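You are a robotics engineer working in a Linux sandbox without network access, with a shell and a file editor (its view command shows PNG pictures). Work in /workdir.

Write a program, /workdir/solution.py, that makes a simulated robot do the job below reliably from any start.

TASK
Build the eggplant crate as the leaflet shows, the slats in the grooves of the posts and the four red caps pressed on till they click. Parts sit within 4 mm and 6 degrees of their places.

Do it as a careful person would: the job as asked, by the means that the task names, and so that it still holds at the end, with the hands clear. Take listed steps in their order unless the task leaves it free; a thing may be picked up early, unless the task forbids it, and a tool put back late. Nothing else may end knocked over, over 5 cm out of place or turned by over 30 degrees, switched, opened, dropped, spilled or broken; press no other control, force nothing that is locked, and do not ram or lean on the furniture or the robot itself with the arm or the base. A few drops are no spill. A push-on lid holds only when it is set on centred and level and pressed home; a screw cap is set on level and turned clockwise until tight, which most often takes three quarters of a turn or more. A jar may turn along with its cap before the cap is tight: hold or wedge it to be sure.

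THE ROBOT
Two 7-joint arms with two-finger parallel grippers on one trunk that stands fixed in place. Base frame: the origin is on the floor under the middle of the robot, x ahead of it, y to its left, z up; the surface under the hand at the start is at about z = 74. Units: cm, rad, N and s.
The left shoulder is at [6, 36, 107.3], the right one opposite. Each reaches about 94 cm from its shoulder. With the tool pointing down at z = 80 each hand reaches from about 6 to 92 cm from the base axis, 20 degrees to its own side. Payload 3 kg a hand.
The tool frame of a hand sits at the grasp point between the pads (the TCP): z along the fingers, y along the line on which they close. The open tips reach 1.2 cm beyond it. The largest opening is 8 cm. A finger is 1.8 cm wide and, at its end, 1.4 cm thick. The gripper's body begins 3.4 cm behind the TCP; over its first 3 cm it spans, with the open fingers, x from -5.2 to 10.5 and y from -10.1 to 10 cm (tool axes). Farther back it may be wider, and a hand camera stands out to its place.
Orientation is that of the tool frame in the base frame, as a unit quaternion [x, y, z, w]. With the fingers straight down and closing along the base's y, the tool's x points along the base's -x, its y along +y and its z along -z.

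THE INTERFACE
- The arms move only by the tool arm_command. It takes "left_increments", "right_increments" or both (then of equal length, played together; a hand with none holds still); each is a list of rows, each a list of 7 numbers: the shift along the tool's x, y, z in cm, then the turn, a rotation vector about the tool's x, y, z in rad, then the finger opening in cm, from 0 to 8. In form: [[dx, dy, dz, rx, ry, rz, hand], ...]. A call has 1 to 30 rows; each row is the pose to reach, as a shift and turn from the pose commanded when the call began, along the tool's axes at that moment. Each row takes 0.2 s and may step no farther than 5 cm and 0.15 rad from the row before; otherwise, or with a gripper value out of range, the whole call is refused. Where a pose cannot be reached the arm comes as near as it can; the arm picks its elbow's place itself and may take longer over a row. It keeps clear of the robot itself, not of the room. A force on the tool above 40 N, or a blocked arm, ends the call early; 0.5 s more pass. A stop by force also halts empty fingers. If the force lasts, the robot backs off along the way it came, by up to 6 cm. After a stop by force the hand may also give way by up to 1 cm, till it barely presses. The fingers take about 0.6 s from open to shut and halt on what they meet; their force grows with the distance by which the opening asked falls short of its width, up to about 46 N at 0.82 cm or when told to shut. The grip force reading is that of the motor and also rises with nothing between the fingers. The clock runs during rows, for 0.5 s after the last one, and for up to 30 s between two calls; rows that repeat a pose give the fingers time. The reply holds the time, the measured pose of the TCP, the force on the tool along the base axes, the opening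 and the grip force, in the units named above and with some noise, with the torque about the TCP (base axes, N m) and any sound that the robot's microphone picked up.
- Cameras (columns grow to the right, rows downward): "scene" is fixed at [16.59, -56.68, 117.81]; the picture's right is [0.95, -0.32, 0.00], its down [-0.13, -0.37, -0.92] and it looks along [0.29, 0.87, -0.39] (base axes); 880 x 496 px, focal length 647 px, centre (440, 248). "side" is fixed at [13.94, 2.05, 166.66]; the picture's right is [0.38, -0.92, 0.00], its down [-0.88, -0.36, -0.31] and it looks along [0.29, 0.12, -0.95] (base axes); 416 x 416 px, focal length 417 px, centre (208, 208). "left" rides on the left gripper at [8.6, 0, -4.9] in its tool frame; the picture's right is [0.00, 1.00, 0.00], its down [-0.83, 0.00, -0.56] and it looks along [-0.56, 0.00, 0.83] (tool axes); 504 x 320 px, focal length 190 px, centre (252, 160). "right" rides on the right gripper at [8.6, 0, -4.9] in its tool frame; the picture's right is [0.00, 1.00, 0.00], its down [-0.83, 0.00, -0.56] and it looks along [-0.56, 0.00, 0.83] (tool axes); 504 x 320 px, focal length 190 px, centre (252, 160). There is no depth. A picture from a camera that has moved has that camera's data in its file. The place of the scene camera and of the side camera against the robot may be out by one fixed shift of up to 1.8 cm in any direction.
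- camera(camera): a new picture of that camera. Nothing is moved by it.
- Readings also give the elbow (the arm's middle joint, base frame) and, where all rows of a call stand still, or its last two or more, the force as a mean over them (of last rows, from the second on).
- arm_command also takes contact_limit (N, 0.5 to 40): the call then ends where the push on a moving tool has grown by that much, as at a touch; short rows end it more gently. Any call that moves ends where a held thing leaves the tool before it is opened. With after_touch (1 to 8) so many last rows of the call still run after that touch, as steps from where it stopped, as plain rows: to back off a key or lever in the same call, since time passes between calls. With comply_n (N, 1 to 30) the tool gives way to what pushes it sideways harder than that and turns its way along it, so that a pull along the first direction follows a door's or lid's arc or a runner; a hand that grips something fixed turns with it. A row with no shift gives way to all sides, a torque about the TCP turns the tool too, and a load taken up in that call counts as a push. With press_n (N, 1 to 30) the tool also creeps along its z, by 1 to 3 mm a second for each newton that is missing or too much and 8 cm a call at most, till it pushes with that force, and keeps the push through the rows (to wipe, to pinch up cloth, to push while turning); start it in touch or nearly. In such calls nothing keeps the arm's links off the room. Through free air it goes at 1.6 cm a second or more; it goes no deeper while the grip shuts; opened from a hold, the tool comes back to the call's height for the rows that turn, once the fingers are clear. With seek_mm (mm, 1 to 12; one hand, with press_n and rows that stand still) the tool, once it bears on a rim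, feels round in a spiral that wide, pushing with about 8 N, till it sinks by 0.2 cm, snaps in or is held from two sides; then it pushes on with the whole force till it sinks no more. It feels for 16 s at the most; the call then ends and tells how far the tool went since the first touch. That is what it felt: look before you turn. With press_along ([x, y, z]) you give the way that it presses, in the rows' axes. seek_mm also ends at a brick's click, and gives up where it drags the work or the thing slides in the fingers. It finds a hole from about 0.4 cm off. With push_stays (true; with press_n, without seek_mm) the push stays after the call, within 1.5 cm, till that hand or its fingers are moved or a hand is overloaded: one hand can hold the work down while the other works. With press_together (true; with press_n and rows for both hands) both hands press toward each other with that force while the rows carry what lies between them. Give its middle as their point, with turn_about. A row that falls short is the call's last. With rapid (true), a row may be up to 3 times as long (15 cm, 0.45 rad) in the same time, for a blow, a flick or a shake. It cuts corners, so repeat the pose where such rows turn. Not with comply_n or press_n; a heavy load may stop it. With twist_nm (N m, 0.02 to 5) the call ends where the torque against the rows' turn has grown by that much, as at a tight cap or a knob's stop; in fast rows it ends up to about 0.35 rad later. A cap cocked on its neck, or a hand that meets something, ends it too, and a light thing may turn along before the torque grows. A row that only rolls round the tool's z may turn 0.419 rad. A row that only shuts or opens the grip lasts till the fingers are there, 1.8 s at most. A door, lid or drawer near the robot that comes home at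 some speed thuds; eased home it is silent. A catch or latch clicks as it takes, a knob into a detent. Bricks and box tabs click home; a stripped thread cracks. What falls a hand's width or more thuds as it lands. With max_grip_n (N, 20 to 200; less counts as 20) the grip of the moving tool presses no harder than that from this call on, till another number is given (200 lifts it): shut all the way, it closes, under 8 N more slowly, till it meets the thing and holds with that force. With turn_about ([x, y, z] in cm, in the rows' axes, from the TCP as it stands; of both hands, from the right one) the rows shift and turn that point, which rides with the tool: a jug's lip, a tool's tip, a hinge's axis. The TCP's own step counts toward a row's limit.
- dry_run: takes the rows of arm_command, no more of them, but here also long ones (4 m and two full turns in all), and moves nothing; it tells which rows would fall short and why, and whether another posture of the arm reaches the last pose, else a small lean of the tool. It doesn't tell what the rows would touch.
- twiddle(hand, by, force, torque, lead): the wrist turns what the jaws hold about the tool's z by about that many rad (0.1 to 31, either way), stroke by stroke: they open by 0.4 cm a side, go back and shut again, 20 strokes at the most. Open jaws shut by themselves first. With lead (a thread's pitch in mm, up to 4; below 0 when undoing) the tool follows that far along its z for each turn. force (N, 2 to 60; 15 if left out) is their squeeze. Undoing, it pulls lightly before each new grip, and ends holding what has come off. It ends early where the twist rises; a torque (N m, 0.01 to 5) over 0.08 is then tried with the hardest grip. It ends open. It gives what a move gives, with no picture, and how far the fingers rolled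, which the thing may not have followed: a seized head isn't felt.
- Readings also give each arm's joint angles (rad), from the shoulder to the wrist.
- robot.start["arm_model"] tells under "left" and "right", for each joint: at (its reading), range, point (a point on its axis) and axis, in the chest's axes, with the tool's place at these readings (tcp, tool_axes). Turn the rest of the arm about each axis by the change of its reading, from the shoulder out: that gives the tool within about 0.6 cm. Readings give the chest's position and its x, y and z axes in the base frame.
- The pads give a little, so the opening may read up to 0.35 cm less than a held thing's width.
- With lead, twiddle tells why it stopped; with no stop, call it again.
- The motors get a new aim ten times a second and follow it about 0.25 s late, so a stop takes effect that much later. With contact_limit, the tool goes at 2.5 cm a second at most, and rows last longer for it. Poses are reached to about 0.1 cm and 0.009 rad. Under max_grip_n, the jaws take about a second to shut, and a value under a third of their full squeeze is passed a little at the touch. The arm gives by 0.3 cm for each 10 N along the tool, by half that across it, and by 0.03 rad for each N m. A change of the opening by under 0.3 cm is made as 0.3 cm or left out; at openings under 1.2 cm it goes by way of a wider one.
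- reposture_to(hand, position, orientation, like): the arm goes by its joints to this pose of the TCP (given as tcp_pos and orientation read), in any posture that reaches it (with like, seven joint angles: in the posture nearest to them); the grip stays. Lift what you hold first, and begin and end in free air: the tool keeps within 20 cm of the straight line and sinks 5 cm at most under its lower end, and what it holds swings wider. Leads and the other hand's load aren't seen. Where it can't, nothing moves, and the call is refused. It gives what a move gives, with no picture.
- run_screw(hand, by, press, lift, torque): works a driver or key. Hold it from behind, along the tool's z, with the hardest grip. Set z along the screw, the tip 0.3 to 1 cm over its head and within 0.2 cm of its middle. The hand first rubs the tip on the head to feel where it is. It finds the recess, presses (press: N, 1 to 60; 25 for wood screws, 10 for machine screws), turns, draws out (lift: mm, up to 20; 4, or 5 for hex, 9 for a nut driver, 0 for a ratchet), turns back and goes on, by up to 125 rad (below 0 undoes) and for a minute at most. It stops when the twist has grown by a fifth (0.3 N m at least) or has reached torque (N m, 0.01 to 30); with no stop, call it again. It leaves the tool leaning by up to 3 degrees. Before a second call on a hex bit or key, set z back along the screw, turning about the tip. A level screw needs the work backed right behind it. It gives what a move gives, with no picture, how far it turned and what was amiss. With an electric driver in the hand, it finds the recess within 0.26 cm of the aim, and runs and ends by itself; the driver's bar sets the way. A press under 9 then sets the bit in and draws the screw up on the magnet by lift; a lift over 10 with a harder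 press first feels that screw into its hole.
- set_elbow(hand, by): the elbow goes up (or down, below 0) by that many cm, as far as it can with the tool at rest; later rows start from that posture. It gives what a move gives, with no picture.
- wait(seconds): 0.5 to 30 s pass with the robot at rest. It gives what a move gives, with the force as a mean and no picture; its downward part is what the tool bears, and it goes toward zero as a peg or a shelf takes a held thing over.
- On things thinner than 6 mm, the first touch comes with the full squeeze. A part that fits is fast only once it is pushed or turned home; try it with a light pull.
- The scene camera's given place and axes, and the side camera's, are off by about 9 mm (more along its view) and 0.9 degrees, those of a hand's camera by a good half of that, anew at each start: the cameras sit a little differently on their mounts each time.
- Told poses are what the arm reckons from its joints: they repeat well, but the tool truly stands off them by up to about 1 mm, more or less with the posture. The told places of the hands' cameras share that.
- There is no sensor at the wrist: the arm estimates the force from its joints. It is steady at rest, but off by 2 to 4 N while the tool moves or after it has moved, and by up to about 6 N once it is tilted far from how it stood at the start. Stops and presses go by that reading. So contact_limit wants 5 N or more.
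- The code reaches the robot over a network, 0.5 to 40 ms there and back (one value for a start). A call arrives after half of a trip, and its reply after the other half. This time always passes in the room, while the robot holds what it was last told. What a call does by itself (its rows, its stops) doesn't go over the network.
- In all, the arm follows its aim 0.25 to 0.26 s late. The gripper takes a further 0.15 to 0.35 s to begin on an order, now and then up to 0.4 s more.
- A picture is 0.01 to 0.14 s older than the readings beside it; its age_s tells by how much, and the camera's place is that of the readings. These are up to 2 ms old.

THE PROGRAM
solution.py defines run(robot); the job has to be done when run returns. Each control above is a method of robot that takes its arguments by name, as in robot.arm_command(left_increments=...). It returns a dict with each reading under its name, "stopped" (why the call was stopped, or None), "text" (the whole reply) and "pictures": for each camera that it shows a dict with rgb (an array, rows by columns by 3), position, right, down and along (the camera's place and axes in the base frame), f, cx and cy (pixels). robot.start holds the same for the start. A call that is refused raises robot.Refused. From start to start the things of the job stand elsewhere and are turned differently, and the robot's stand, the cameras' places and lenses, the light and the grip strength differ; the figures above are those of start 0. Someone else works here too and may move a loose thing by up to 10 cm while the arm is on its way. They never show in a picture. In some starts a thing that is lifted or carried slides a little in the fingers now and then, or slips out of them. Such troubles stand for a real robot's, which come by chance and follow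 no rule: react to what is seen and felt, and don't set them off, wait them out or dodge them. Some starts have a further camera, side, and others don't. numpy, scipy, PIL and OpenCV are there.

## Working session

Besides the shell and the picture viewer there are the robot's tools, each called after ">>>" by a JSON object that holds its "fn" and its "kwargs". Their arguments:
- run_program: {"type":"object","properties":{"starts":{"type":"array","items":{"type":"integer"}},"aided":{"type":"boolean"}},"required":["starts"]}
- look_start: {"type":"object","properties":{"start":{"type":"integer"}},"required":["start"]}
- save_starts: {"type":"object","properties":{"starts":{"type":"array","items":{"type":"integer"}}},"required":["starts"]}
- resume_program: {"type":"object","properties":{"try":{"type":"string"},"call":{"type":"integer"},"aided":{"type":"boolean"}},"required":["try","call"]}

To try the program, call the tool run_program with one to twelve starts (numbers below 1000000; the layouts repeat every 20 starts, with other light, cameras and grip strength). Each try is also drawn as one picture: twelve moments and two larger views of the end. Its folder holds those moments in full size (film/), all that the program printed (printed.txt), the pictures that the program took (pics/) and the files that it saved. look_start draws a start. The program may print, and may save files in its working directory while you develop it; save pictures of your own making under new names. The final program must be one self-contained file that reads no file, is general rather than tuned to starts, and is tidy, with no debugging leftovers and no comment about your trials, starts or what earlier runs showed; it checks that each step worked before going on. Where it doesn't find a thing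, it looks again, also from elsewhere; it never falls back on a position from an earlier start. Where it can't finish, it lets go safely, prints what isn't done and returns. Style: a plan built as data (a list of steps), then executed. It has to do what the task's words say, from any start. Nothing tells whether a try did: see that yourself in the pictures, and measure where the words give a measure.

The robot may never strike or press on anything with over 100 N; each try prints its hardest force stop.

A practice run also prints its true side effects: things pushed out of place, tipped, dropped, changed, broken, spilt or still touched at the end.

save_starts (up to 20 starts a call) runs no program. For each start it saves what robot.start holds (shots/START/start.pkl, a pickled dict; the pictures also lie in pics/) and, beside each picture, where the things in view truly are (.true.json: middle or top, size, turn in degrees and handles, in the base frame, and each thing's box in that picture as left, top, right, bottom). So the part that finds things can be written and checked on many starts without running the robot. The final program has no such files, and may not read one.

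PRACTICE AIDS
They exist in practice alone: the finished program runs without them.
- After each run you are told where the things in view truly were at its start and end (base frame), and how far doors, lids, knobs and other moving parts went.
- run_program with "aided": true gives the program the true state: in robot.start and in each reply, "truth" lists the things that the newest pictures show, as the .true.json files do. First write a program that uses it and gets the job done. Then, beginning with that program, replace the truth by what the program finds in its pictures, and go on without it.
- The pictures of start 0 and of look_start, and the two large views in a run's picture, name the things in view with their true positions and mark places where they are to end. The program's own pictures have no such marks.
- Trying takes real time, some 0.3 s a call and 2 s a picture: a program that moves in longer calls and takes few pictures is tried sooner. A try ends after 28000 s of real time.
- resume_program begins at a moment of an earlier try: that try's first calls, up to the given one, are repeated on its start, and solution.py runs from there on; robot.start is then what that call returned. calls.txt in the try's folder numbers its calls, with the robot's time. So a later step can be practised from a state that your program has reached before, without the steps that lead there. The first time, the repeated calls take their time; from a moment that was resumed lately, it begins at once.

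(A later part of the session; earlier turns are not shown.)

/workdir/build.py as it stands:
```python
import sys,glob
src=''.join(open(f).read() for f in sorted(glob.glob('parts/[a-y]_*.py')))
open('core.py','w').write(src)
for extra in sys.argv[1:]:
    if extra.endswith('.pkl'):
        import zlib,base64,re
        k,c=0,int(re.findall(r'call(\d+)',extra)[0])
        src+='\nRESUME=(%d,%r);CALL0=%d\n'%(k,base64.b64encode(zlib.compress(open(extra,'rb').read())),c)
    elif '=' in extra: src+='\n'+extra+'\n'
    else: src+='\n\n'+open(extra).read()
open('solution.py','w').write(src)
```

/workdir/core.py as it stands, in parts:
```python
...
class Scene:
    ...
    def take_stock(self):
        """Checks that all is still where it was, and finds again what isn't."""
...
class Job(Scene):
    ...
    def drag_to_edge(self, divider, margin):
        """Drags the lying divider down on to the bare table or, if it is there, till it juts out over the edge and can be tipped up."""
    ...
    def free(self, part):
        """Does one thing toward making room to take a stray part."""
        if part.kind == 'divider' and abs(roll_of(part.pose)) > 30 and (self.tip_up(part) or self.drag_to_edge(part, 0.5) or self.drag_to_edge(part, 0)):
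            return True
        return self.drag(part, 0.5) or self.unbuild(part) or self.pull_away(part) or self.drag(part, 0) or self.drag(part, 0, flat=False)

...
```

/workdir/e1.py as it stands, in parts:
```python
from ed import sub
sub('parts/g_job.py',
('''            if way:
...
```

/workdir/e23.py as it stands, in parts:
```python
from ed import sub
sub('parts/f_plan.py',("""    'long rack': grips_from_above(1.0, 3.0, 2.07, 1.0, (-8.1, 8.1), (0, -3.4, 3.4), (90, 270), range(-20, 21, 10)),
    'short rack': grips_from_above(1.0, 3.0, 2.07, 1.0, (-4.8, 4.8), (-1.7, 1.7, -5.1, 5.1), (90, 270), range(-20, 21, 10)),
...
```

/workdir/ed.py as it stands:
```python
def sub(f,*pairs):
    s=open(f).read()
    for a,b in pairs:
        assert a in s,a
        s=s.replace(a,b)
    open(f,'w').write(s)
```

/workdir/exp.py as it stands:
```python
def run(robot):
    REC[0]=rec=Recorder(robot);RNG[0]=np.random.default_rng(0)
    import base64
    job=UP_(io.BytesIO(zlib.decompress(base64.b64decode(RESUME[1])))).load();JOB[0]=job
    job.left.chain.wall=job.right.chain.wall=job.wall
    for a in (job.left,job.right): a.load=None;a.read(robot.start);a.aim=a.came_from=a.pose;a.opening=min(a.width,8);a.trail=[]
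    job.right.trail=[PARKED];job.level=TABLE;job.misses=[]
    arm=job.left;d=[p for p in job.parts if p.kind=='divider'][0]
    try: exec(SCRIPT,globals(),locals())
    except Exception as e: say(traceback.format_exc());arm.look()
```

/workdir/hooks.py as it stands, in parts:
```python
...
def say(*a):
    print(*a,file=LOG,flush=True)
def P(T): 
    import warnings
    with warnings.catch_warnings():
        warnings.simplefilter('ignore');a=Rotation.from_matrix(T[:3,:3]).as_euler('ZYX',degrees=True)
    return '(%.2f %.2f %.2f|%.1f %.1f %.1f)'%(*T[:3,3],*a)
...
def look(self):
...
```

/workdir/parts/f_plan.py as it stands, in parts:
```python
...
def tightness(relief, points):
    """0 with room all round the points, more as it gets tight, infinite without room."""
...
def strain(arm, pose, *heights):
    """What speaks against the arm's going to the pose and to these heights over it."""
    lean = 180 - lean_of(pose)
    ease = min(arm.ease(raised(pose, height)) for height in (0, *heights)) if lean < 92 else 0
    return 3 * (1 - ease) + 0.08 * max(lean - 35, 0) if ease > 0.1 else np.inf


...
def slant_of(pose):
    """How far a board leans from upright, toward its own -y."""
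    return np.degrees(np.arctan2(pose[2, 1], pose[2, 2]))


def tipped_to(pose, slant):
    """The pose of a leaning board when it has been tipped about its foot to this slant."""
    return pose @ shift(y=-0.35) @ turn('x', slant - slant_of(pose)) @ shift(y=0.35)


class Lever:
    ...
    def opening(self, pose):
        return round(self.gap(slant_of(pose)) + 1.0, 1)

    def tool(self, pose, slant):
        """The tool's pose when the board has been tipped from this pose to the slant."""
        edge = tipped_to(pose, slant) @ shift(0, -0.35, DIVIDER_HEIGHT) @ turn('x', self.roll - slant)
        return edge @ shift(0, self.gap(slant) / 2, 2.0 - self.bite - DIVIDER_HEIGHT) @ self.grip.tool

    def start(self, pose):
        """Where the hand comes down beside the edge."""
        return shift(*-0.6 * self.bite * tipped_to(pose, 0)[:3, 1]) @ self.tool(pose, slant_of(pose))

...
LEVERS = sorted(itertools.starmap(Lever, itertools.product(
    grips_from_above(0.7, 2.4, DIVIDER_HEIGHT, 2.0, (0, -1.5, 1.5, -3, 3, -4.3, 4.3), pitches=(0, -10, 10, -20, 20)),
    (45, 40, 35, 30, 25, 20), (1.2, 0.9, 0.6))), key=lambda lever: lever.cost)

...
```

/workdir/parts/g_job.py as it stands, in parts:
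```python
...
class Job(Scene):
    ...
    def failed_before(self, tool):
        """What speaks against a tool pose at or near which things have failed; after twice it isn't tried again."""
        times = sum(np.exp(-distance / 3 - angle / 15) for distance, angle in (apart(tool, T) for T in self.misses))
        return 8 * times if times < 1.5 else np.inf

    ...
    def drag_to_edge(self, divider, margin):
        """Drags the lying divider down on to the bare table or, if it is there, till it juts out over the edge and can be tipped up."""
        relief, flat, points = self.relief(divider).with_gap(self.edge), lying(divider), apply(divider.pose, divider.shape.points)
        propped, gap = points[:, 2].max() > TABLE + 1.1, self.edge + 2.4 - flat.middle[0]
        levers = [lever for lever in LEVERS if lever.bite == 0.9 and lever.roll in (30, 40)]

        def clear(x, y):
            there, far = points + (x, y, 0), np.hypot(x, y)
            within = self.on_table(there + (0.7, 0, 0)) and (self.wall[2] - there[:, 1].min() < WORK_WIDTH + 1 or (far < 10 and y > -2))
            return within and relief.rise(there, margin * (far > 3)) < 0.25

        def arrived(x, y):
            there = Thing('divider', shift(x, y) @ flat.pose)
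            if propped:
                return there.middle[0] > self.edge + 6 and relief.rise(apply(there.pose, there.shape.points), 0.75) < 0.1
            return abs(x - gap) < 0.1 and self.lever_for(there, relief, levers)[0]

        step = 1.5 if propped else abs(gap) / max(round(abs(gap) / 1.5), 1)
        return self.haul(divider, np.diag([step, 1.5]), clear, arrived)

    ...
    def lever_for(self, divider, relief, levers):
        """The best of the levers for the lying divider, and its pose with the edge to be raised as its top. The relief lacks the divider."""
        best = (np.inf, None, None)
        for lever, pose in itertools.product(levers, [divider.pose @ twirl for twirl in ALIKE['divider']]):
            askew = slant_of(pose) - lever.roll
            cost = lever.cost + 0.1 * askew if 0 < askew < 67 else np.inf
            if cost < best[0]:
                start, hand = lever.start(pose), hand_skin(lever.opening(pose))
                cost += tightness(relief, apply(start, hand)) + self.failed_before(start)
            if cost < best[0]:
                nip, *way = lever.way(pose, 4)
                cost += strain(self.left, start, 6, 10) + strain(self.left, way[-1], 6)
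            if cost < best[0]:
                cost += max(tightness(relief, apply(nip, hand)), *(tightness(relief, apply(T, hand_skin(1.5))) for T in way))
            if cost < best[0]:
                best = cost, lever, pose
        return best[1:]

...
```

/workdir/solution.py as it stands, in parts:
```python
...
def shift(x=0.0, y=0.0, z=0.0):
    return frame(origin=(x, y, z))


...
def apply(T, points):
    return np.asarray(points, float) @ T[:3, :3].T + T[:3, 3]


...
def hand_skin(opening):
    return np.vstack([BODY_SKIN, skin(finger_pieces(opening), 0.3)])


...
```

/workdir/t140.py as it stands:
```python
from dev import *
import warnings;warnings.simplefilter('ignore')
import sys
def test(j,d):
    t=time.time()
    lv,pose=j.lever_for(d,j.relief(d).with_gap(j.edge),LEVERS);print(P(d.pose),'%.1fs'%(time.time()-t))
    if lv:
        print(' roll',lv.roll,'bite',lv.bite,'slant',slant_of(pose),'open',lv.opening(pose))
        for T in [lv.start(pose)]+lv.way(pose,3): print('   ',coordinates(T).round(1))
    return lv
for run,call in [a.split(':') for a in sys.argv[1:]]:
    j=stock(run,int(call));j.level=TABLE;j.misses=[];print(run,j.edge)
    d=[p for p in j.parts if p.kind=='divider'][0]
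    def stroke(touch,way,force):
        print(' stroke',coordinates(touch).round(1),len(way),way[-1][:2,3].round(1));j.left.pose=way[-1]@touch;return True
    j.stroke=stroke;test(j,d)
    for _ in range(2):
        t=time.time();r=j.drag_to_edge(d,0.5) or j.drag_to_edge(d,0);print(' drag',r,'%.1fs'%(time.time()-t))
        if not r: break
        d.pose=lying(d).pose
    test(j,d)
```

```bash
cd /workdir && python - <<'EOF'
from ed import sub
sub('parts/f_plan.py',('''        return shift(*-0.6 * self.bite * tipped_to(pose, 0)[:3, 1]) @ self.tool(pose, slant_of(pose))''','''        return self.tool(pose, slant_of(pose)) @ shift(z=-self.bite - 0.8)'''),
('pitches=(0, -10, 10, -20, 20)),\n    (45, 40, 35, 30, 25, 20)','pitches=range(-30, 31, 15)),\n    (55, 45, 35, 30, 25, 20)'))
sub('parts/g_job.py',('if lever.bite == 0.9 and lever.roll in (30, 40)]','if lever.bite > 1 and lever.roll > 40]'),
('''                start, hand = lever.start(pose), hand_skin(lever.opening(pose))
                cost += tightness(relief, apply(start, hand)) + self.failed_before(start)
            if cost < best[0]:
                nip, *way = lever.way(pose, 4)
                cost += strain(self.left, start, 6, 10) + strain(self.left, way[-1], 6)
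            if cost < best[0]:
                cost += max(tightness(relief, apply(nip, hand)), *(tightness(relief, apply(T, hand_skin(1.5))) for T in way))
''','''                nip, start, hand = lever.tool(pose, slant_of(pose)), lever.start(pose), hand_skin(lever.opening(pose))
                cost += tightness(relief, apply(nip, hand)) + self.failed_before(start)
            if cost < best[0]:
                way = lever.way(pose, 4)[1:]
                cost += strain(self.left, start, 6, 10) + strain(self.left, way[-1], 6)
            if cost < best[0]:
                cost += max(tightness(relief, apply(start, hand)), *(tightness(relief, apply(T, hand_skin(1.5))) for T in way))
'''))
EOF
python build.py && cp good_067.py solution.py && python t140.py 068_start228:786 029_start128:821 033_start141:1365; grep -n "def grasp" -A48 parts/g_job.py; grep -n "def bring" -A40 parts/g_job.py
```

```text
068_start228 44.75
(72.44 -13.46 77.30|175.3 0.8 -111.5) 1.8s
 roll 30 bite 1.2 slant 68.51828272093795 open 2.8
    [ 73.4 -13.2  79.3 179.1 -30.6 -14. ]
    [ 73.9 -14.2  77.6 179.1 -30.6 -14. ]
    [ 73.8 -15.3  79.8 179.1 -30.6 -14. ]
    [ 73.6 -17.2  81.4 179.1 -30.6 -14. ]
 stroke [ 69.1 -17.   78.2 175.3  -1.6 -19.9] 8 [-12.    1.5]
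 drag True 0.3s
 stroke [ 60.2 -15.8  75.9 175.5   0.   -0. ] 9 [-13.   0.]
 drag True 0.5s
(47.47 -11.68 74.35|175.5 0.0 -90.0) 1.3s
 roll 35 bite 1.2 slant 90.00000000034163 open 3.9
    [ 42.  -19.5  76.6 170.7  32.8 -18.6]
    [ 42.6 -18.4  75.  170.7  32.8 -18.6]
    [ 42.6 -18.1  78.3 170.7  32.8 -18.6]
    [ 42.8 -15.9  81.1 170.7  32.8 -18.6]
029_start128 44.75
(74.74 -10.68 76.32|172.6 0.3 -90.3) 2.0s
 stroke [ 71.2 -14.4  78.1 172.6  -2.6 -19.8] 9 [-13.5   3. ]
 drag True 0.2s
 stroke [ 60.7 -11.7  75.9 172.6   0.   -0. ] 9 [-13.6   0. ]
 drag True 0.3s
(47.68 -7.68 74.35|172.6 0.0 -90.0) 0.6s
 roll 45 bite 1.2 slant 90.00000000951519 open 3.2
    [ 41.8 -15.9  76.3 166.4  41.4 -22.1]
    [ 42.4 -14.6  74.9 166.4  41.4 -22.1]
    [ 42.5 -14.3  77.7 166.4  41.4 -22.1]
    [ 42.7 -12.8  80.2 166.4  41.4 -22.1]
033_start141 24.75
(50.15 -4.87 74.98|-110.9 -1.2 78.7) 1.1s
 roll 30 bite 0.9 slant 78.7102673023616 open 3.1
    [  40.8   -6.3   78.7 -106.5    3.3  -32.5]
    [  41.7   -6.2   77.3 -106.5    3.3  -32.5]
    [  42.6   -6.5   80.2 -106.5    3.3  -32.5]
    [  44.8   -7.3   82.4 -106.5    3.3  -32.5]
 drag False 0.1s
(50.15 -4.87 74.98|-110.9 -1.2 78.7) 1.2s
 roll 30 bite 0.9 slant 78.7102673023616 open 3.1
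    [  40.8   -6.3   78.7 -106.5    3.3  -32.5]
    [  41.7   -6.2   77.3 -106.5    3.3  -32.5]
    [  42.6   -6.5   80.2 -106.5    3.3  -32.5]
    [  44.8   -7.3   82.4 -106.5    3.3  -32.5]
512:    def grasp(self, thing, grip):
513-        """Looks at the thing from just over it and shuts the fingers on it. Gives its pose in the tool frame."""
514-        arm = self.left
515-        self.right.retrace()
516-        self.misses.append(thing.pose @ grip.approach)
517-        arm.travel(raised(thing.pose @ grip.approach, 5), self.relief(), grip.opening, onward=5)
518-        views, before = [arm.look()], thing.pose
519-        if thing.kind in RACKS:
520-            self.track(views, thing)
521-        elif thing in self.base:
522-            self.track(views, self.base[thing])
523-            self.refine(views, thing)
524-        elif self.astray(thing):
525-            self.best_of(views, [thing], [before], STILL)
526-        else:
527-            self.best_of(views, [thing], [before], ON_TABLE, (4, 4, 3, 2), 12)
528-        if thing is not self.right.load and support(views, [thing], self.things())[0] < 0.48:
529-            thing.pose = before
530-            raise Trouble(f'the {thing.kind} is not where it was')
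531-        goal = arm.true_to(thing.pose @ grip.approach)
532-        above, lowest = raised(goal, 3), raised(goal, -0.5 * grip.shallow)
533-        if not arm.move(line(arm.aim, above, 1.0) + [above] + line(above, lowest, 0.5), contact_limit=8):
534-            if not grip.shallow or arm.pose[2, 3] > goal[2, 3] + 0.15:
535-                raise Trouble(f'the fingers met something beside the {thing.kind}')
536-            arm.go(raised(arm.aim, 0.06))
537-        error = untwist(inv(arm.pose) @ thing.pose @ grip.approach)
538-        arm.grip(0)
539-        if arm.width < 0.45 or (grip.firm and abs(arm.width - grip.width) > 0.35):
540-            arm.grip(grip.opening)
541-            raise Trouble(f'the fingers missed the {thing.kind}')
542-        self.misses.pop()
543-        return twist(error * (1, 0, 1, 0, 1, 0)) @ inv(grip.tool)
544-
545-    def take(self, part, grip):
546-        """Lifts a part, and sets it down again if it is jammed so that the crate or a rack comes along."""
547-        arm, spot = self.left, apply(part.pose @ grip.tool, [(0, 0, 0)]) * (1, 1, 0) + (0, 0, TABLE + 0.3)
548-        tipped = part in self.base and lean_of(part.pose) > 7.5
549-        under = [rack for rack in self.homes if (tipped or self.astray(part)) and depth_in([rack], spot)[0] > 0]
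550-        under = [] if self.right.load else under + [self.fixtures['floor']] * int(self.in_crate(part))
551-        arm.hold = self.grasp(part, grip)
552-        arm.load, self.firm, self.unsure = part, grip.firm, self.unsure or self.astray(part)
553-        self.note_loose(part)
554-        if self.right.load:
555-            self.right.load = None
556-            self.right.grip(2.6)
557-            self.right.go(VICE @ shift(z=-12), 2.0)
558-            self.right.trail = [PARKED]
559-            self.right.retrace()
560-        if tipped:
677:    def bring(self, choice):
678-        """Carries out a choice. False if there is none."""
679-        if not choice.part:
680-            return False
681-        if not self.left.load:
682-            self.take(choice.part, choice.grip)
683-        try:
684-            (self.hand_over if isinstance(choice.seat, Vice) else self.set_in)(choice.seat, choice.twirl)
685-        finally:
686-            if self.left.load:
687-                self.misses.append(self.seat_pose(choice.seat) @ choice.twirl @ choice.grip.tool)
688-        return True
689-
690-    def put_down(self):
691-        """Puts what the left hand holds in a rack or, failing that, on the table."""
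692-        arm, part = self.left, self.left.load
693-        arm.go(raised(arm.aim, 3), 0.6)
694-        self.right.retrace()
695-        grip = Grip(inv(arm.hold), np.eye(4), arm.width, arm.width + 1.2, 0, self.firm)
696-        seats = [seat for seat in self.spare_seats(part) if not (self.firm and isinstance(seat, Vice))]
697-        if not self.bring(self.destination(part, grip, seats, self.relief())):
698-            raise Trouble(f'there is no place to put the {part.kind}')
699-
700-    # ---- making room
701-
702-    def slide(self, thing, goals):
703-        """Slides a rack over the table, or the divider along its slot, to the first of the goals for which the hand has room."""
704-        arm, moved = self.left, self.with_riders(thing) if thing.kind in RACKS else [thing]
705-        here, there = self.relief(*[thing][thing.kind in RACKS:]), self.relief(*moved)
706-
707-        def cost(grip, pose, relief):
708-            return tightness(relief, apply(pose @ grip.tool, hand_skin(grip.opening))) + strain(arm, pose @ grip.tool, 10)
709-
710-        def passes(grip, goal):
711-            return all(tightness(there, apply(T, hand_skin(grip.width))) < np.inf for T in line(thing.pose @ grip.tool, goal @ grip.tool, 1.0))
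712-
713-        grips = [(grip.cost + cost(grip, thing.pose, here) + self.failed_before(thing.pose @ grip.tool), grip) for grip in GRIPS[thing.kind]]
714-        grips = [(first, grip) for first, grip in grips if first < np.inf]
715-        for goal in goals if grips else ():
716-            options = sorted(((first + cost(grip, goal, there), grip) for first, grip in grips), key=lambda option: option[0])
717-            grip = next((grip for total, grip in options if total < np.inf and passes(grip, goal)), None)
```

```bash
cd /workdir && cat > scr1.py <<'EOF'
SCRIPT='''
job.drag_to_edge(d,0.5); job.take_stock()
for _ in range(3):
    d=[p for p in job.parts if p.kind=='divider'][0]
    if d in job.base: break
    say('FREE',P(d.pose),job.free(d))
    if d in job.base: break
    job.take_stock()
arm.look()
'''
EOF
python build.py hooks.py runs/068_start228/stock_call786.pkl scr1.py exp.py
```

```text
(no output)
```

>>> {"fn": "resume_program", "kwargs": {"try": "068_start228", "call": 786, "aided": true}}

```text
start 228: the program ran to its end; ended at 1813 s after 61 calls; force stops 0; side effects: none; picture: runs/073_start228/film.png
truly, at the start (base frame, cm): crate floor middle [72.6, 14.5, 75.6], turned -88.0 degrees; corner post middle [56.0, 23.9, 80.1], turned -94.0 degrees; corner post middle [55.7, 18.5, 80.1], turned -4.0 degrees; corner post middle [55.3, 13.1, 80.1], turned -94.0 degrees; corner post middle [55.0, 7.8, 80.1], turned 176.0 degrees; long slat middle [65.8, 41.4, 77.0], turned 1.0 degrees; short slat middle [74.8, -0.7, 77.0], turned -7.0 degrees; long slat middle [65.9, 38.0, 77.0], turned 1.0 degrees; short slat middle [74.4, -4.0, 77.0], turned -7.0 degrees; long slat middle [65.9, 34.6, 77.0], turned 1.0 degrees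; short slat middle [74.0, -7.4, 77.0], turned -7.0 degrees; long slat middle [66.0, 31.2, 77.0], turned 1.0 degrees; short slat middle [73.6, -10.8, 77.0], turned -7.0 degrees; divider middle [73.2, -14.2, 78.9], turned -7.0 degrees; corner cap middle [76.6, 48.4, 74.8], turned -167.0 degrees; corner cap middle [50.5, 6.8, 75.2], turned 97.0 degrees
truly, at the end (base frame, cm): crate floor middle [72.7, 14.2, 75.6], turned -88.0 degrees; corner post middle [66.1, 23.4, 80.0], turned -88.0 degrees; corner post middle [67.0, 4.4, 80.0], turned 2.0 degrees; corner post middle [78.5, 23.9, 80.0], turned -177.0 degrees; corner post middle [79.3, 4.9, 80.0], turned 93.0 degrees; long slat middle [79.0, 14.4, 78.0], turned -88.0 degrees; short slat middle [73.2, 4.6, 78.0], turned -177.0 degrees; long slat middle [66.6, 13.9, 78.0], turned -87.0 degrees; short slat middle [72.4, 23.6, 78.0], turned 2.0 degrees; long slat middle [66.6, 13.9, 82.4], turned -87.0 degrees; short slat middle [72.4, 23.7, 82.4], turned 2.0 degrees; long slat middle [79.0, 14.4, 82.4], turned -88.0 degrees; short slat middle [73.2, 4.6, 82.4], turned 2.0 degrees; divider middle [74.9, -0.7, 78.9], turned -7.0 degrees; corner cap middle [76.6, 48.4, 74.8], turned -167.0 degrees; corner cap middle [50.5, 6.8, 75.2], turned 97.0 degrees
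```

```bash
cd /workdir; grep -v "^     fit" runs/073_start228/log.txt | cut -c1-230 | head -90; ls runs/073_start228/pics | head -40
```

```text
== drag_to_edge divider  #0 t 0
== take_stock #0 t 0
  #1 l (69.45 -17.34 92.48|180.0 24.7 0.0) err [-0.04, 0.05, 0.04] w 8.0 F [-0.28, 2.53, -1.8] ey 19  
  #2 r (42.01 -42.02 106.01|50.0 -10.3 0.0) err [0.01, -0.02, 0.01] w 8.0 F [-1.1, 1.07, 0.76] ey -48  
  #5 l (63.16 -10.06 93.36|0.1 10.0 -0.1) err [-0.06, 0.01, -0.03] w 8.0 F [-0.99, 0.68, -0.5] ey 20  
  #8 l (67.60 -13.85 93.65|64.9 19.9 -0.3) err [-0.05, -0.02, -0.01] w 8.0 F [-0.07, -0.66, -1.09] ey 20  
  #11 l (65.35 -9.83 93.04|-60.1 4.9 0.1) err [-0.03, 0.06, -0.02] w 8.0 F [1.07, -1.29, -1.59] ey 20  
  #14 l (67.86 -9.59 93.44|-119.8 10.2 0.3) err [-0.05, 0.02, 0.05] w 8.0 F [-0.75, 1.73, -0.03] ey 20  
  #17 l (67.88 -17.38 93.59|-179.7 25.2 0.2) err [-0.06, 0.01, 0.0] w 8.0 F [2.16, 0.31, 0.32] ey 20  
  #21 l (43.84 17.97 109.87|-0.1 19.7 -0.0) err [-0.16, -0.03, -0.13] w 8.0 F [-1.03, 1.2, -1.45] ey 33  
  #24 l (59.84 18.02 109.94|0.2 14.8 -0.1) err [-0.16, 0.02, -0.06] w 8.0 F [1.32, 1.07, -2.05] ey 34  
     best floor (72.78 14.14 73.99|92.4 -0.1 -0.0) d [0.01 -0.01 -0.01|-0.0 -0.0 0.0] 0.90
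     best long rack (65.97 36.25 73.97|0.8 -0.0 0.1) d [-0.03 -0.03 0.00|-0.0 -0.0 0.1] 0.91
     best short rack (74.03 -7.56 74.00|-6.7 -0.0 -0.0) d [0.01 -0.01 0.00|-0.0 -0.0 -0.0] 0.90
     best post rack (55.61 15.77 73.97|-3.6 -0.1 -0.0) d [0.01 -0.01 0.00|0.0 0.0 0.0] 0.97
     best short slat (72.38 23.62 80.29|-177.8 0.4 -0.3) d [-0.01 0.00 0.08|-0.2 0.4 -0.3] 0.83
     best long slat (79.18 14.45 80.15|92.3 -0.0 -2.3) d [0.04 -0.20 -0.04|-2.3 0.1 -0.1] 0.96
     best long slat (66.67 13.89 80.18|92.6 -0.0 -1.4) d [0.01 -0.09 -0.01|-1.4 0.1 0.2] 0.95
     best short slat (73.13 4.62 80.19|-177.4 -0.3 -0.7) d [0.05 0.02 0.01|-0.6 -0.3 0.1] 0.93
     best divider (72.46 -13.47 77.32|175.3 0.6 -111.4) d [-0.02 -0.02 -0.00|0.0 0.1 -0.2] 0.95
     best cap (50.53 6.75 74.41|7.8 -0.3 -0.3) d [-0.01 0.00 0.05|-0.3 -0.3 0.6] 0.94
     best cap (76.64 48.29 74.01|12.8 -0.1 0.2) d [0.03 -0.02 0.01|0.2 -0.1 0.0] 0.93
     best cap (54.65 -1.15 74.01|24.4 -0.4 -0.5) d [0.02 -0.00 0.01|-0.5 -0.4 0.0] 0.95
     best cap (52.20 36.78 73.98|51.4 -0.3 -0.1) d [0.04 -0.02 -0.02|-0.1 -0.3 0.1] 0.86
  #27 l (65.85 -6.92 86.78|0.1 9.6 0.1) err [-0.03, 0.01, -0.03] w 8.0 F [0.73, 0.23, -0.58] ey 22  
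  #30 l (69.68 -10.63 86.71|65.1 20.0 -0.2) err [0.03, 0.01, 0.04] w 8.0 F [-0.41, 0.68, -1.26] ey 22  
  #33 l (67.54 -9.38 86.72|-59.8 4.9 0.1) err [0.05, 0.03, -0.03] w 8.0 F [0.37, 0.73, -0.18] ey 21  
  #36 l (68.15 -10.24 86.85|-119.8 10.0 0.4) err [0.02, 0.01, 0.04] w 8.0 F [-0.36, -0.22, -1.97] ey 20  
  #39 l (69.45 -17.20 86.53|-179.8 25.4 0.1) err [-0.02, 0.07, 0.05] w 8.0 F [1.5, 1.31, -0.2] ey 19  
     best divider (72.45 -13.47 77.28|175.2 0.8 -111.3) d [-0.01 0.02 0.01|0.1 0.1 -0.0] 0.94
     best divider (72.45 -13.47 77.28|175.2 0.8 -111.3) d [0.00 -0.00 -0.00|0.0 -0.0 -0.0] 0.94
     best post (79.38 4.91 75.78|92.4 0.0 -0.0) d [-0.00 -0.00 0.00|-0.0 0.1 -0.0] 0.93
     best post (78.57 23.90 75.81|-177.5 0.1 -0.1) d [0.00 0.00 0.00|-0.0 0.1 0.1] 0.91
     best post (66.99 4.38 75.81|2.4 0.0 -0.1) d [-0.00 -0.01 0.04|-0.2 0.0 -0.1] 0.93
     best post (66.18 23.37 75.81|-87.6 -0.1 -0.2) d [-0.00 -0.00 0.00|-0.2 -0.2 -0.1] 0.91
     best post (79.38 4.91 75.78|92.4 0.1 -0.0) d [-0.00 -0.00 0.00|-0.0 0.1 0.0] 0.93
     best post (66.99 4.38 75.81|2.4 0.0 -0.1) d [-0.00 -0.01 0.04|-0.2 0.0 -0.1] 0.93
     best post (78.57 23.90 75.81|-177.5 0.1 -0.1) d [0.00 0.00 0.00|-0.0 0.1 0.1] 0.91
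     best post (66.18 23.37 75.81|-87.6 -0.1 -0.2) d [-0.00 -0.00 0.00|-0.2 -0.2 -0.1] 0.91
   NOTE stock: missing [] astray [('divider', [72.2, -17.3, 75.8], 111)]
== tip_up divider #40 t 63
  #42 l (73.46 -13.14 83.31|-176.9 14.1 31.0) err [0.02, 0.02, 0.04] w 2.9 F [1.5, -1.87, 0.76] ey 28  
     best divider (71.88 -21.08 74.31|175.3 0.7 68.9) d [-0.03 0.01 0.01|0.2 -0.0 0.1] 0.89
  #44 l (73.86 -14.09 77.58|-177.1 13.4 30.9) err [0.01, 0.02, 0.02] w 2.9 F [0.7, 0.17, 0.0] ey 26 {'contact_limit': 8} 
  #45 l (74.02 -14.19 78.34|-176.6 13.4 32.5) err [0.17, -0.08, 0.78] w 1.1 F [0.71, -0.8, 7.69] ey 26  
  #46 l (73.44 -17.14 82.11|-177.8 13.3 29.5) err [-0.12, 0.0, -0.8] w 0.6 F [0.17, 0.28, -0.33] ey 24  
     truth #47 LOAD d[-0.21, -0.03, -0.1] tilt 150/28.7
     best divider (72.24 -21.31 74.52|177.5 4.3 28.9) d [-4.07 -0.01 0.05|0.1 28.5 0.2] 0.83
== put_down #47 t 86
  #48 l (73.39 -17.17 85.10|-177.8 13.3 29.5) err [-0.05, -0.03, -0.01] w 0.6 F [1.54, 1.52, -0.31] ey 24  
  #50 l (76.45 -1.02 86.95|172.8 10.0 -0.2) err [-0.0, -0.06, 0.06] w 0.6 F [-0.09, 0.69, -1.94] ey 29  
  #52 r (69.18 -16.16 91.85|70.2 -35.0 -0.1) err [-0.04, 0.02, 0.04] w 8.0 F [-2.49, 3.11, 1.67] ey -21  
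     truth #53 LOAD d[-0.29, -0.07, -0.45] tilt 174/0.2
     best divider (74.76 -0.92 78.22|173.3 -0.1 0.1) d [0.08 0.01 -0.08|0.0 0.0 0.0] 0.69
     best divider (74.15 -0.83 78.75|173.1 -5.7 0.1) d [0.70 -0.00 0.45|-0.0 -5.7 -0.1] 0.90
     best divider (74.15 -0.83 78.77|173.0 -5.8 0.1) d [0.62 -0.02 0.54|-0.0 -5.7 -0.2] 0.89
  #55 l (76.38 -0.88 84.65|173.1 15.7 0.1) err [0.03, -0.07, -0.01] w 0.6 F [0.11, 1.9, 2.09] ey 29  
  #56 l (76.39 -0.91 83.21|173.0 15.9 -0.4) err [0.03, -0.06, 0.08] w 0.6 F [0.79, 0.78, 3.02] ey 29 {'contact_limit': 9} 
  #57 l (76.38 -0.90 83.14|173.0 15.9 -0.4) err [0.02, -0.05, 0.01] w 1.8 F [1.45, -0.96, 0.58] ey 29  
  #58 l (76.38 -0.91 89.12|173.0 15.8 -0.4) err [0.02, -0.05, -0.01] w 1.8 F [-0.67, 0.96, 0.17] ey 30  
     best divider (74.97 -0.80 74.83|173.0 0.2 0.2) d [-0.08 0.04 0.03|0.1 0.1 -0.3] 0.88
     best divider (74.96 -0.79 74.80|-7.0 -0.1 -0.1) d [0.07 -0.02 -0.00|-0.0 -0.0 -0.3] 0.88
FREE (72.45 -13.47 77.28|175.2 0.8 -111.3) True
843_left.json
843_left.png
849_left.json
849_left.png
852_left.json
852_left.png
855_left.json
855_left.png
858_left.json
858_left.png
861_left.json
861_left.png
865_left.json
865_left.png
868_left.json
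868_left.png
871_left.json
871_left.png
874_left.json
874_left.png
877_left.json
877_left.png
880_left.json
880_left.png
883_left.json
883_left.png
886_left.json
886_left.png
891_left.json
891_left.png
897_left.json
897_left.png
898_right.json
898_right.png
903_left.json
903_left.png
904_right.json
904_right.png
905_left.json
905_left.png
```

View /workdir/runs/073_start228/film.png

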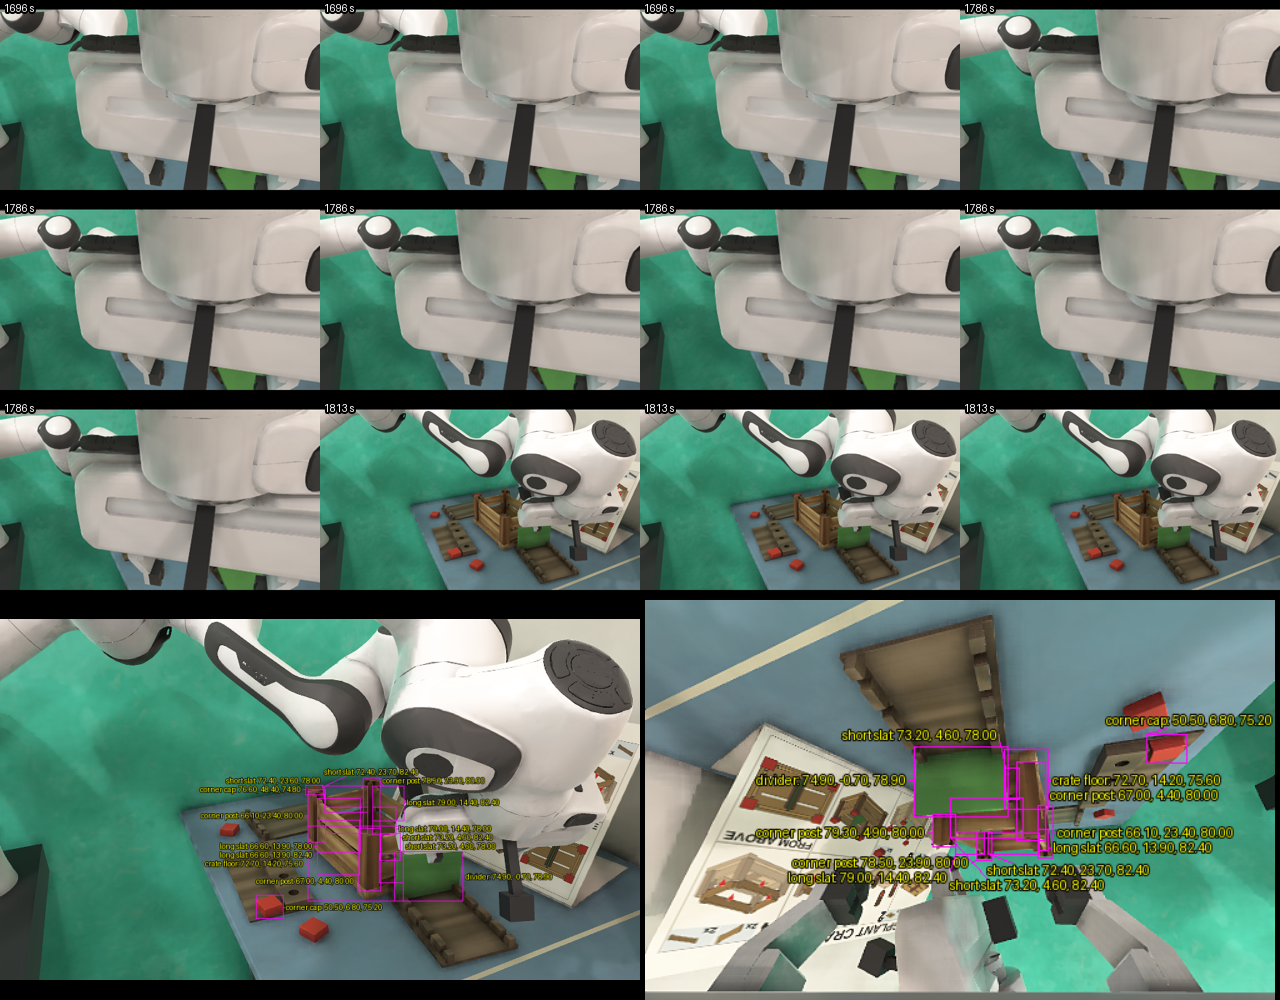

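```bash
cd /workdir && sed -i 's/^job.drag_to_edge(d,0.5); job/job.drag_to_edge(d,0); job/' scr1.py && python build.py hooks.py runs/068_start228/stock_call786.pkl scr1.py exp.py
```

```text
(no output)
```

>>> {"fn": "resume_program", "kwargs": {"try": "068_start228", "call": 786, "aided": true}}

```text
start 228: the program ran to its end; ended at 1816 s after 53 calls; force stops 1, the hardest at 40 N; side effects: none; picture: runs/074_start228/film.png
truly, at the start (base frame, cm): crate floor middle [72.6, 14.5, 75.6], turned -88.0 degrees; corner post middle [56.0, 23.9, 80.1], turned -94.0 degrees; corner post middle [55.7, 18.5, 80.1], turned -4.0 degrees; corner post middle [55.3, 13.1, 80.1], turned -94.0 degrees; corner post middle [55.0, 7.8, 80.1], turned 176.0 degrees; long slat middle [65.8, 41.4, 77.0], turned 1.0 degrees; short slat middle [74.8, -0.7, 77.0], turned -7.0 degrees; long slat middle [65.9, 38.0, 77.0], turned 1.0 degrees; short slat middle [74.4, -4.0, 77.0], turned -7.0 degrees; long slat middle [65.9, 34.6, 77.0], turned 1.0 degrees; short slat middle [74.0, -7.4, 77.0], turned -7.0 degrees; long slat middle [66.0, 31.2, 77.0], turned 1.0 degrees; short slat middle [73.6, -10.8, 77.0], turned -7.0 degrees; divider middle [73.2, -14.2, 78.9], turned -7.0 degrees; corner cap middle [76.6, 48.4, 74.8], turned -167.0 degrees; corner cap middle [50.5, 6.8, 75.2], turned 97.0 degrees
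truly, at the end (base frame, cm): crate floor middle [72.7, 14.2, 75.6], turned -88.0 degrees; corner post middle [66.1, 23.4, 80.0], turned -88.0 degrees; corner post middle [67.0, 4.4, 80.0], turned 2.0 degrees; corner post middle [78.5, 23.9, 80.0], turned -177.0 degrees; corner post middle [79.3, 4.9, 80.0], turned 93.0 degrees; long slat middle [79.0, 14.4, 78.0], turned -88.0 degrees; short slat middle [73.2, 4.6, 78.0], turned -177.0 degrees; long slat middle [66.6, 13.9, 78.0], turned -87.0 degrees; short slat middle [72.4, 23.6, 78.0], turned 2.0 degrees; long slat middle [66.6, 13.9, 82.4], turned -87.0 degrees; short slat middle [72.4, 23.7, 82.4], turned 2.0 degrees; long slat middle [79.0, 14.4, 82.4], turned -88.0 degrees; short slat middle [73.2, 4.6, 82.4], turned 2.0 degrees; divider middle [64.8, -18.7, 75.4], turned -5.0 degrees; corner cap middle [76.6, 48.4, 74.8], turned -167.0 degrees; corner cap middle [50.5, 6.8, 75.2], turned 97.0 degrees
```

```bash
cd /workdir; grep -v "^     fit" runs/074_start228/log.txt | grep -v "best \(post\|cap\|long\|short s\|floor\)" | cut -c1-330 | head -70
```

```text
== drag_to_edge divider  #0 t 0
  #2 l (69.14 -16.99 81.17|175.6 20.3 -0.1) err [0.03, 0.03, 0.01] w 0.0 F [1.21, 1.5, 0.89] ey 18  
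  #3 l (69.12 -17.07 78.00|175.6 20.5 0.0) err [0.01, -0.05, 1.34] w 0.0 F [-0.7, 0.3, 1.0] ey 18 {'contact_limit': 7} stopped in row 12 (left hand): the force on the tool changed by as much as was asked; the commanded pose now lies on the row's line, as far along as the tool got
  #4 l (57.20 -15.44 75.46|175.3 20.5 -0.0) err [0.08, 0.13, -2.54] w 0.0 F [-0.14, 3.1, 9.24] ey 19 {'press_n': 10, 'press_along': [-0.35066725631487217, -0.0002341250227621567, 0.9365000910486201]} 
== take_stock #4 t 7
  #5 l (57.16 -15.49 80.89|175.2 20.3 -0.2) err [-0.04, -0.05, -0.57] w 0.0 F [-0.41, 1.96, 0.63] ey 20  
  #6 r (42.01 -42.02 106.01|50.0 -10.3 0.0) err [0.01, -0.02, 0.01] w 8.0 F [-0.43, 1.57, 0.22] ey -48  
  #9 l (54.13 -15.35 93.42|0.1 9.8 -0.1) err [-0.02, 0.09, 0.03] w 8.0 F [0.64, 1.1, -1.96] ey 19  
     truth #10 OFF divider [64.7, -17.1, 75.6] d[4.5, -1.4, -0.2] tilt 90
  #12 l (57.23 -15.41 93.63|65.1 20.2 -0.1) err [0.02, 0.02, -0.03] w 8.0 F [0.36, 1.19, -0.45] ey 20  
  #15 l (54.93 -11.45 92.99|-59.8 5.0 -0.3) err [0.01, 0.04, -0.07] w 8.0 F [-0.22, -0.44, -0.63] ey 21  
  #18 l (58.75 -12.72 93.39|-120.0 10.0 0.3) err [0.02, 0.08, -0.0] w 8.0 F [0.65, -0.1, 0.11] ey 20  
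  #21 l (55.66 -15.41 93.55|-179.6 25.0 0.2) err [0.01, 0.03, -0.04] w 8.0 F [1.02, 0.72, 0.52] ey 22  
  #25 l (43.92 18.07 109.87|-0.3 19.9 -0.5) err [-0.08, 0.07, -0.13] w 8.0 F [1.42, -0.52, -0.27] ey 33  
  #28 l (59.94 18.13 109.84|-0.0 15.3 -0.2) err [-0.06, 0.13, -0.16] w 8.0 F [0.55, 0.89, 0.1] ey 33  
     best short rack (73.98 -7.46 73.99|-6.8 -0.0 -0.0) d [-0.05 0.08 -0.00|0.0 -0.0 -0.1] 0.80
     best divider (60.50 -11.84 77.27|175.2 1.5 -111.5) d [0.03 0.04 -0.03|0.0 -0.1 0.6] 0.23
     best divider (64.82 -21.24 75.62|-179.1 12.8 89.7) d [9.46 35.01 -0.15|89.5 8.9 -11.2] 0.94
     best divider (64.83 -21.24 75.61|-179.0 12.9 89.7) d [-0.00 -0.01 -0.01|-0.0 0.0 -0.0] 0.94
  #31 l (63.16 -13.39 86.60|0.2 10.3 0.0) err [0.04, 0.03, -0.04] w 8.0 F [-0.61, 0.48, -1.31] ey 18  
  #34 l (65.45 -15.54 86.48|65.2 20.0 -0.2) err [-0.04, 0.03, -0.02] w 8.0 F [-1.02, -0.07, -0.95] ey 20  
  #37 l (63.49 -14.30 86.59|-59.7 4.9 -0.3) err [0.03, -0.0, 0.01] w 8.0 F [1.71, -0.15, 1.57] ey 18  
  #40 l (64.15 -15.09 86.63|-119.8 9.6 -0.1) err [0.05, 0.04, -0.01] w 8.0 F [0.31, 0.45, 0.2] ey 18  
  #43 l (62.14 -17.14 86.27|-179.6 25.1 0.5) err [0.06, 0.0, -0.04] w 8.0 F [2.75, 0.5, 1.01] ey 21  
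     best divider (64.81 -21.23 75.59|-179.0 13.3 89.7) d [0.03 -0.02 0.01|-0.0 0.0 -0.4] 0.93
     best divider (64.81 -21.23 75.59|-179.0 13.3 89.7) d [-0.00 0.00 0.00|-0.0 0.0 -0.0] 0.93
   NOTE stock: missing [] astray [('divider', [64.7, -17.1, 75.6], 90)]
== tip_up divider #44 t 85
  #47 l (66.03 -13.42 82.18|-5.4 0.2 -24.7) err [0.06, -0.0, -0.03] w 3.85 F [0.03, -1.05, -0.23] ey 24  
     best divider (64.80 -21.24 75.59|-178.9 13.4 89.7) d [0.00 0.01 -0.00|-0.0 0.2 -0.1] 0.83
  #49 l (65.78 -13.94 76.93|-5.0 0.3 -24.3) err [-0.01, 0.01, -0.02] w 3.85 F [-0.34, -0.8, -1.92] ey 23 {'contact_limit': 8} 
  #50 l (65.94 -14.00 77.38|-5.0 0.2 -24.5) err [0.15, -0.05, 0.43] w 0.0 F [-0.59, -0.45, 1.44] ey 23  stopped in row 1 (left hand): the force on the tool passed its limit at 40 N (the readings are from after the stop); the commanded pose is now the measured one
  #51 l (64.28 -17.69 85.17|-5.0 0.5 -23.9) err [0.02, 0.03, -0.01] w 0.0 F [1.8, -0.67, -0.11] ey 22  
  #52 l (64.28 -17.69 85.17|-5.0 0.5 -23.9) err [0.02, 0.03, -0.01] w 3.9 F [1.82, -0.74, -0.07] ey 22  
!! Trouble in tip_up the fingers missed the divider
Traceback (most recent call last):
  File "solution.py", line 2724, in run
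    try: exec(SCRIPT,globals(),locals())
         ~~~~^^^^^^^^^^^^^^^^^^^^^^^^^^^
  File "<string>", line 6, in <module>
  File "solution.py", line 2471, in free
    if part.kind == 'divider' and abs(roll_of(part.pose)) > 30 and (self.tip_up(part) or self.drag_to_edge(part, 0.5) or self.drag_to_edge(part, 0)):
                                                                    ~~~~~~~~~~~^^^^^^
  File "solution.py", line 2638, in g
    r=f(self,*a,**k)
  File "solution.py", line 2432, in tip_up
    raise Trouble('the fingers missed the divider')
<run_path>.Trouble: the fingers missed the divider

     truth #53 OFF divider [64.8, -18.7, 75.4] d[0.1, -1.6, -0.2] tilt 106
```

View /workdir/runs/074_start228/film.png

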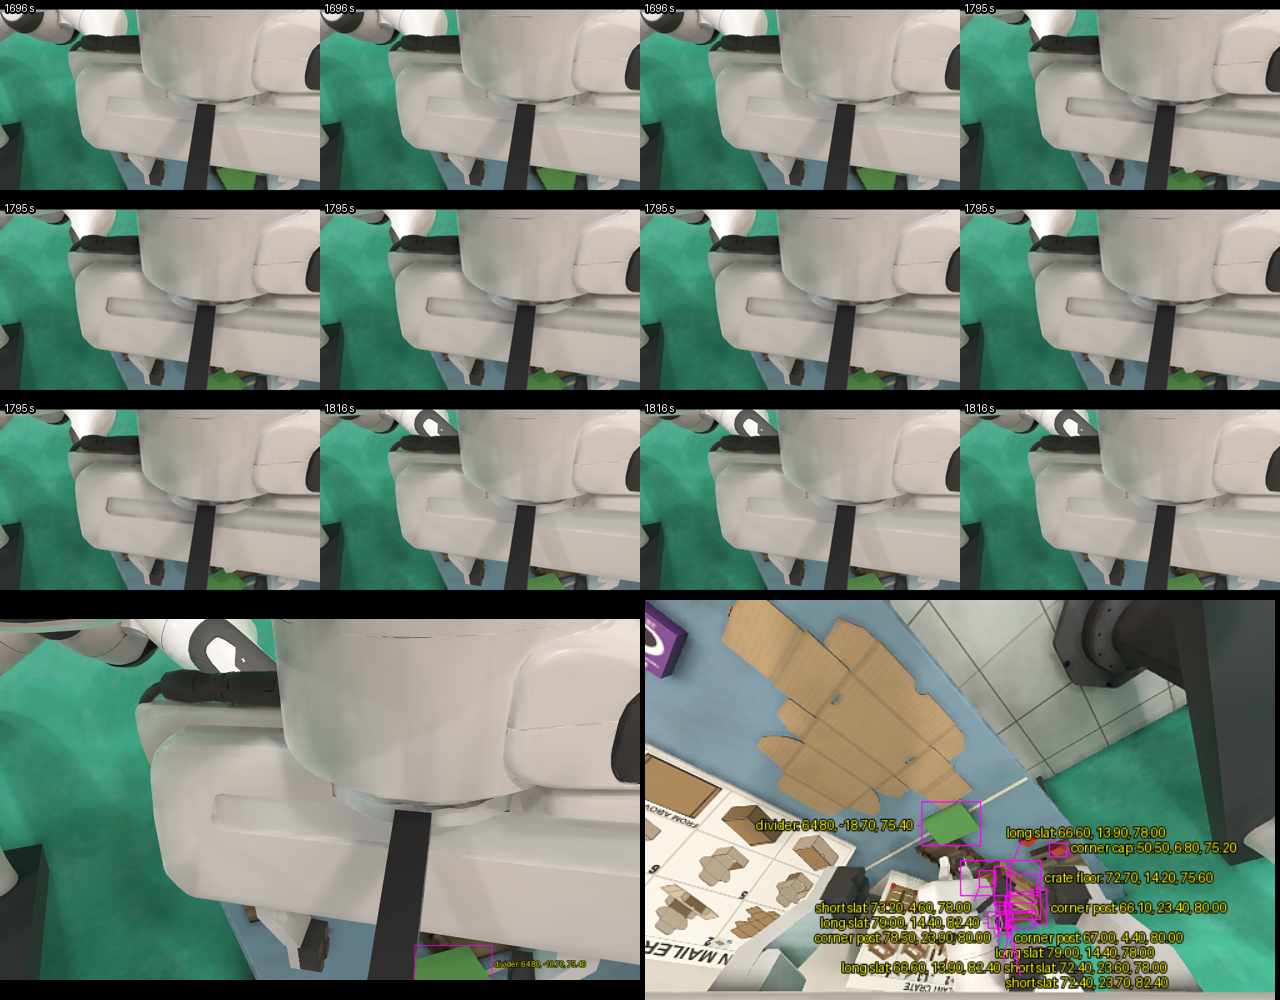

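```bash
cd /workdir && python - <<'EOF'
from ed import sub
sub('parts/g_job.py',('if 0 < askew < 67 else','if 0 < askew < 50 else'))
EOF
cat > scr1.py <<'EOF'
SCRIPT='''
job.drag_to_edge(d,0); job.take_stock()
for _ in range(5):
    d=[p for p in job.parts if p.kind=='divider'][0]
    if d in job.base: break
    try: say('FREE',P(d.pose),job.free(d))
    except Trouble as e: say('TROUBLE',e)
    if d in job.base: break
    job.take_stock()
arm.look()
'''
EOF
python build.py hooks.py runs/068_start228/stock_call786.pkl scr1.py exp.py
```

```text
(no output)
```

>>> {"fn": "resume_program", "kwargs": {"try": "068_start228", "call": 786, "aided": true}}

```text
start 228: the program ran to its end; ended at 2125 s after 193 calls; force stops 0; side effects: none; picture: runs/075_start228/film.png
truly, at the start (base frame, cm): crate floor middle [72.6, 14.5, 75.6], turned -88.0 degrees; corner post middle [56.0, 23.9, 80.1], turned -94.0 degrees; corner post middle [55.7, 18.5, 80.1], turned -4.0 degrees; corner post middle [55.3, 13.1, 80.1], turned -94.0 degrees; corner post middle [55.0, 7.8, 80.1], turned 176.0 degrees; long slat middle [65.8, 41.4, 77.0], turned 1.0 degrees; short slat middle [74.8, -0.7, 77.0], turned -7.0 degrees; long slat middle [65.9, 38.0, 77.0], turned 1.0 degrees; short slat middle [74.4, -4.0, 77.0], turned -7.0 degrees; long slat middle [65.9, 34.6, 77.0], turned 1.0 degrees; short slat middle [74.0, -7.4, 77.0], turned -7.0 degrees; long slat middle [66.0, 31.2, 77.0], turned 1.0 degrees; short slat middle [73.6, -10.8, 77.0], turned -7.0 degrees; divider middle [73.2, -14.2, 78.9], turned -7.0 degrees; corner cap middle [76.6, 48.4, 74.8], turned -167.0 degrees; corner cap middle [50.5, 6.8, 75.2], turned 97.0 degrees
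truly, at the end (base frame, cm): crate floor middle [72.7, 14.2, 75.6], turned -88.0 degrees; corner post middle [66.1, 23.4, 80.0], turned -88.0 degrees; corner post middle [67.0, 4.4, 80.0], turned 2.0 degrees; corner post middle [78.5, 23.9, 80.0], turned -177.0 degrees; corner post middle [79.3, 4.9, 80.0], turned 93.0 degrees; long slat middle [79.0, 14.4, 78.0], turned -88.0 degrees; short slat middle [73.2, 4.6, 78.0], turned -177.0 degrees; long slat middle [66.6, 13.9, 78.0], turned -87.0 degrees; short slat middle [72.4, 23.6, 78.0], turned 2.0 degrees; long slat middle [66.6, 13.9, 82.4], turned -87.0 degrees; short slat middle [72.4, 23.7, 82.4], turned 2.0 degrees; long slat middle [79.0, 14.4, 82.4], turned -88.0 degrees; short slat middle [73.2, 4.6, 82.4], turned 2.0 degrees; divider middle [74.4, -4.1, 78.9], turned -7.0 degrees; corner cap middle [76.6, 48.4, 74.8], turned -167.0 degrees; corner cap middle [50.5, 6.8, 75.2], turned 97.0 degrees
```

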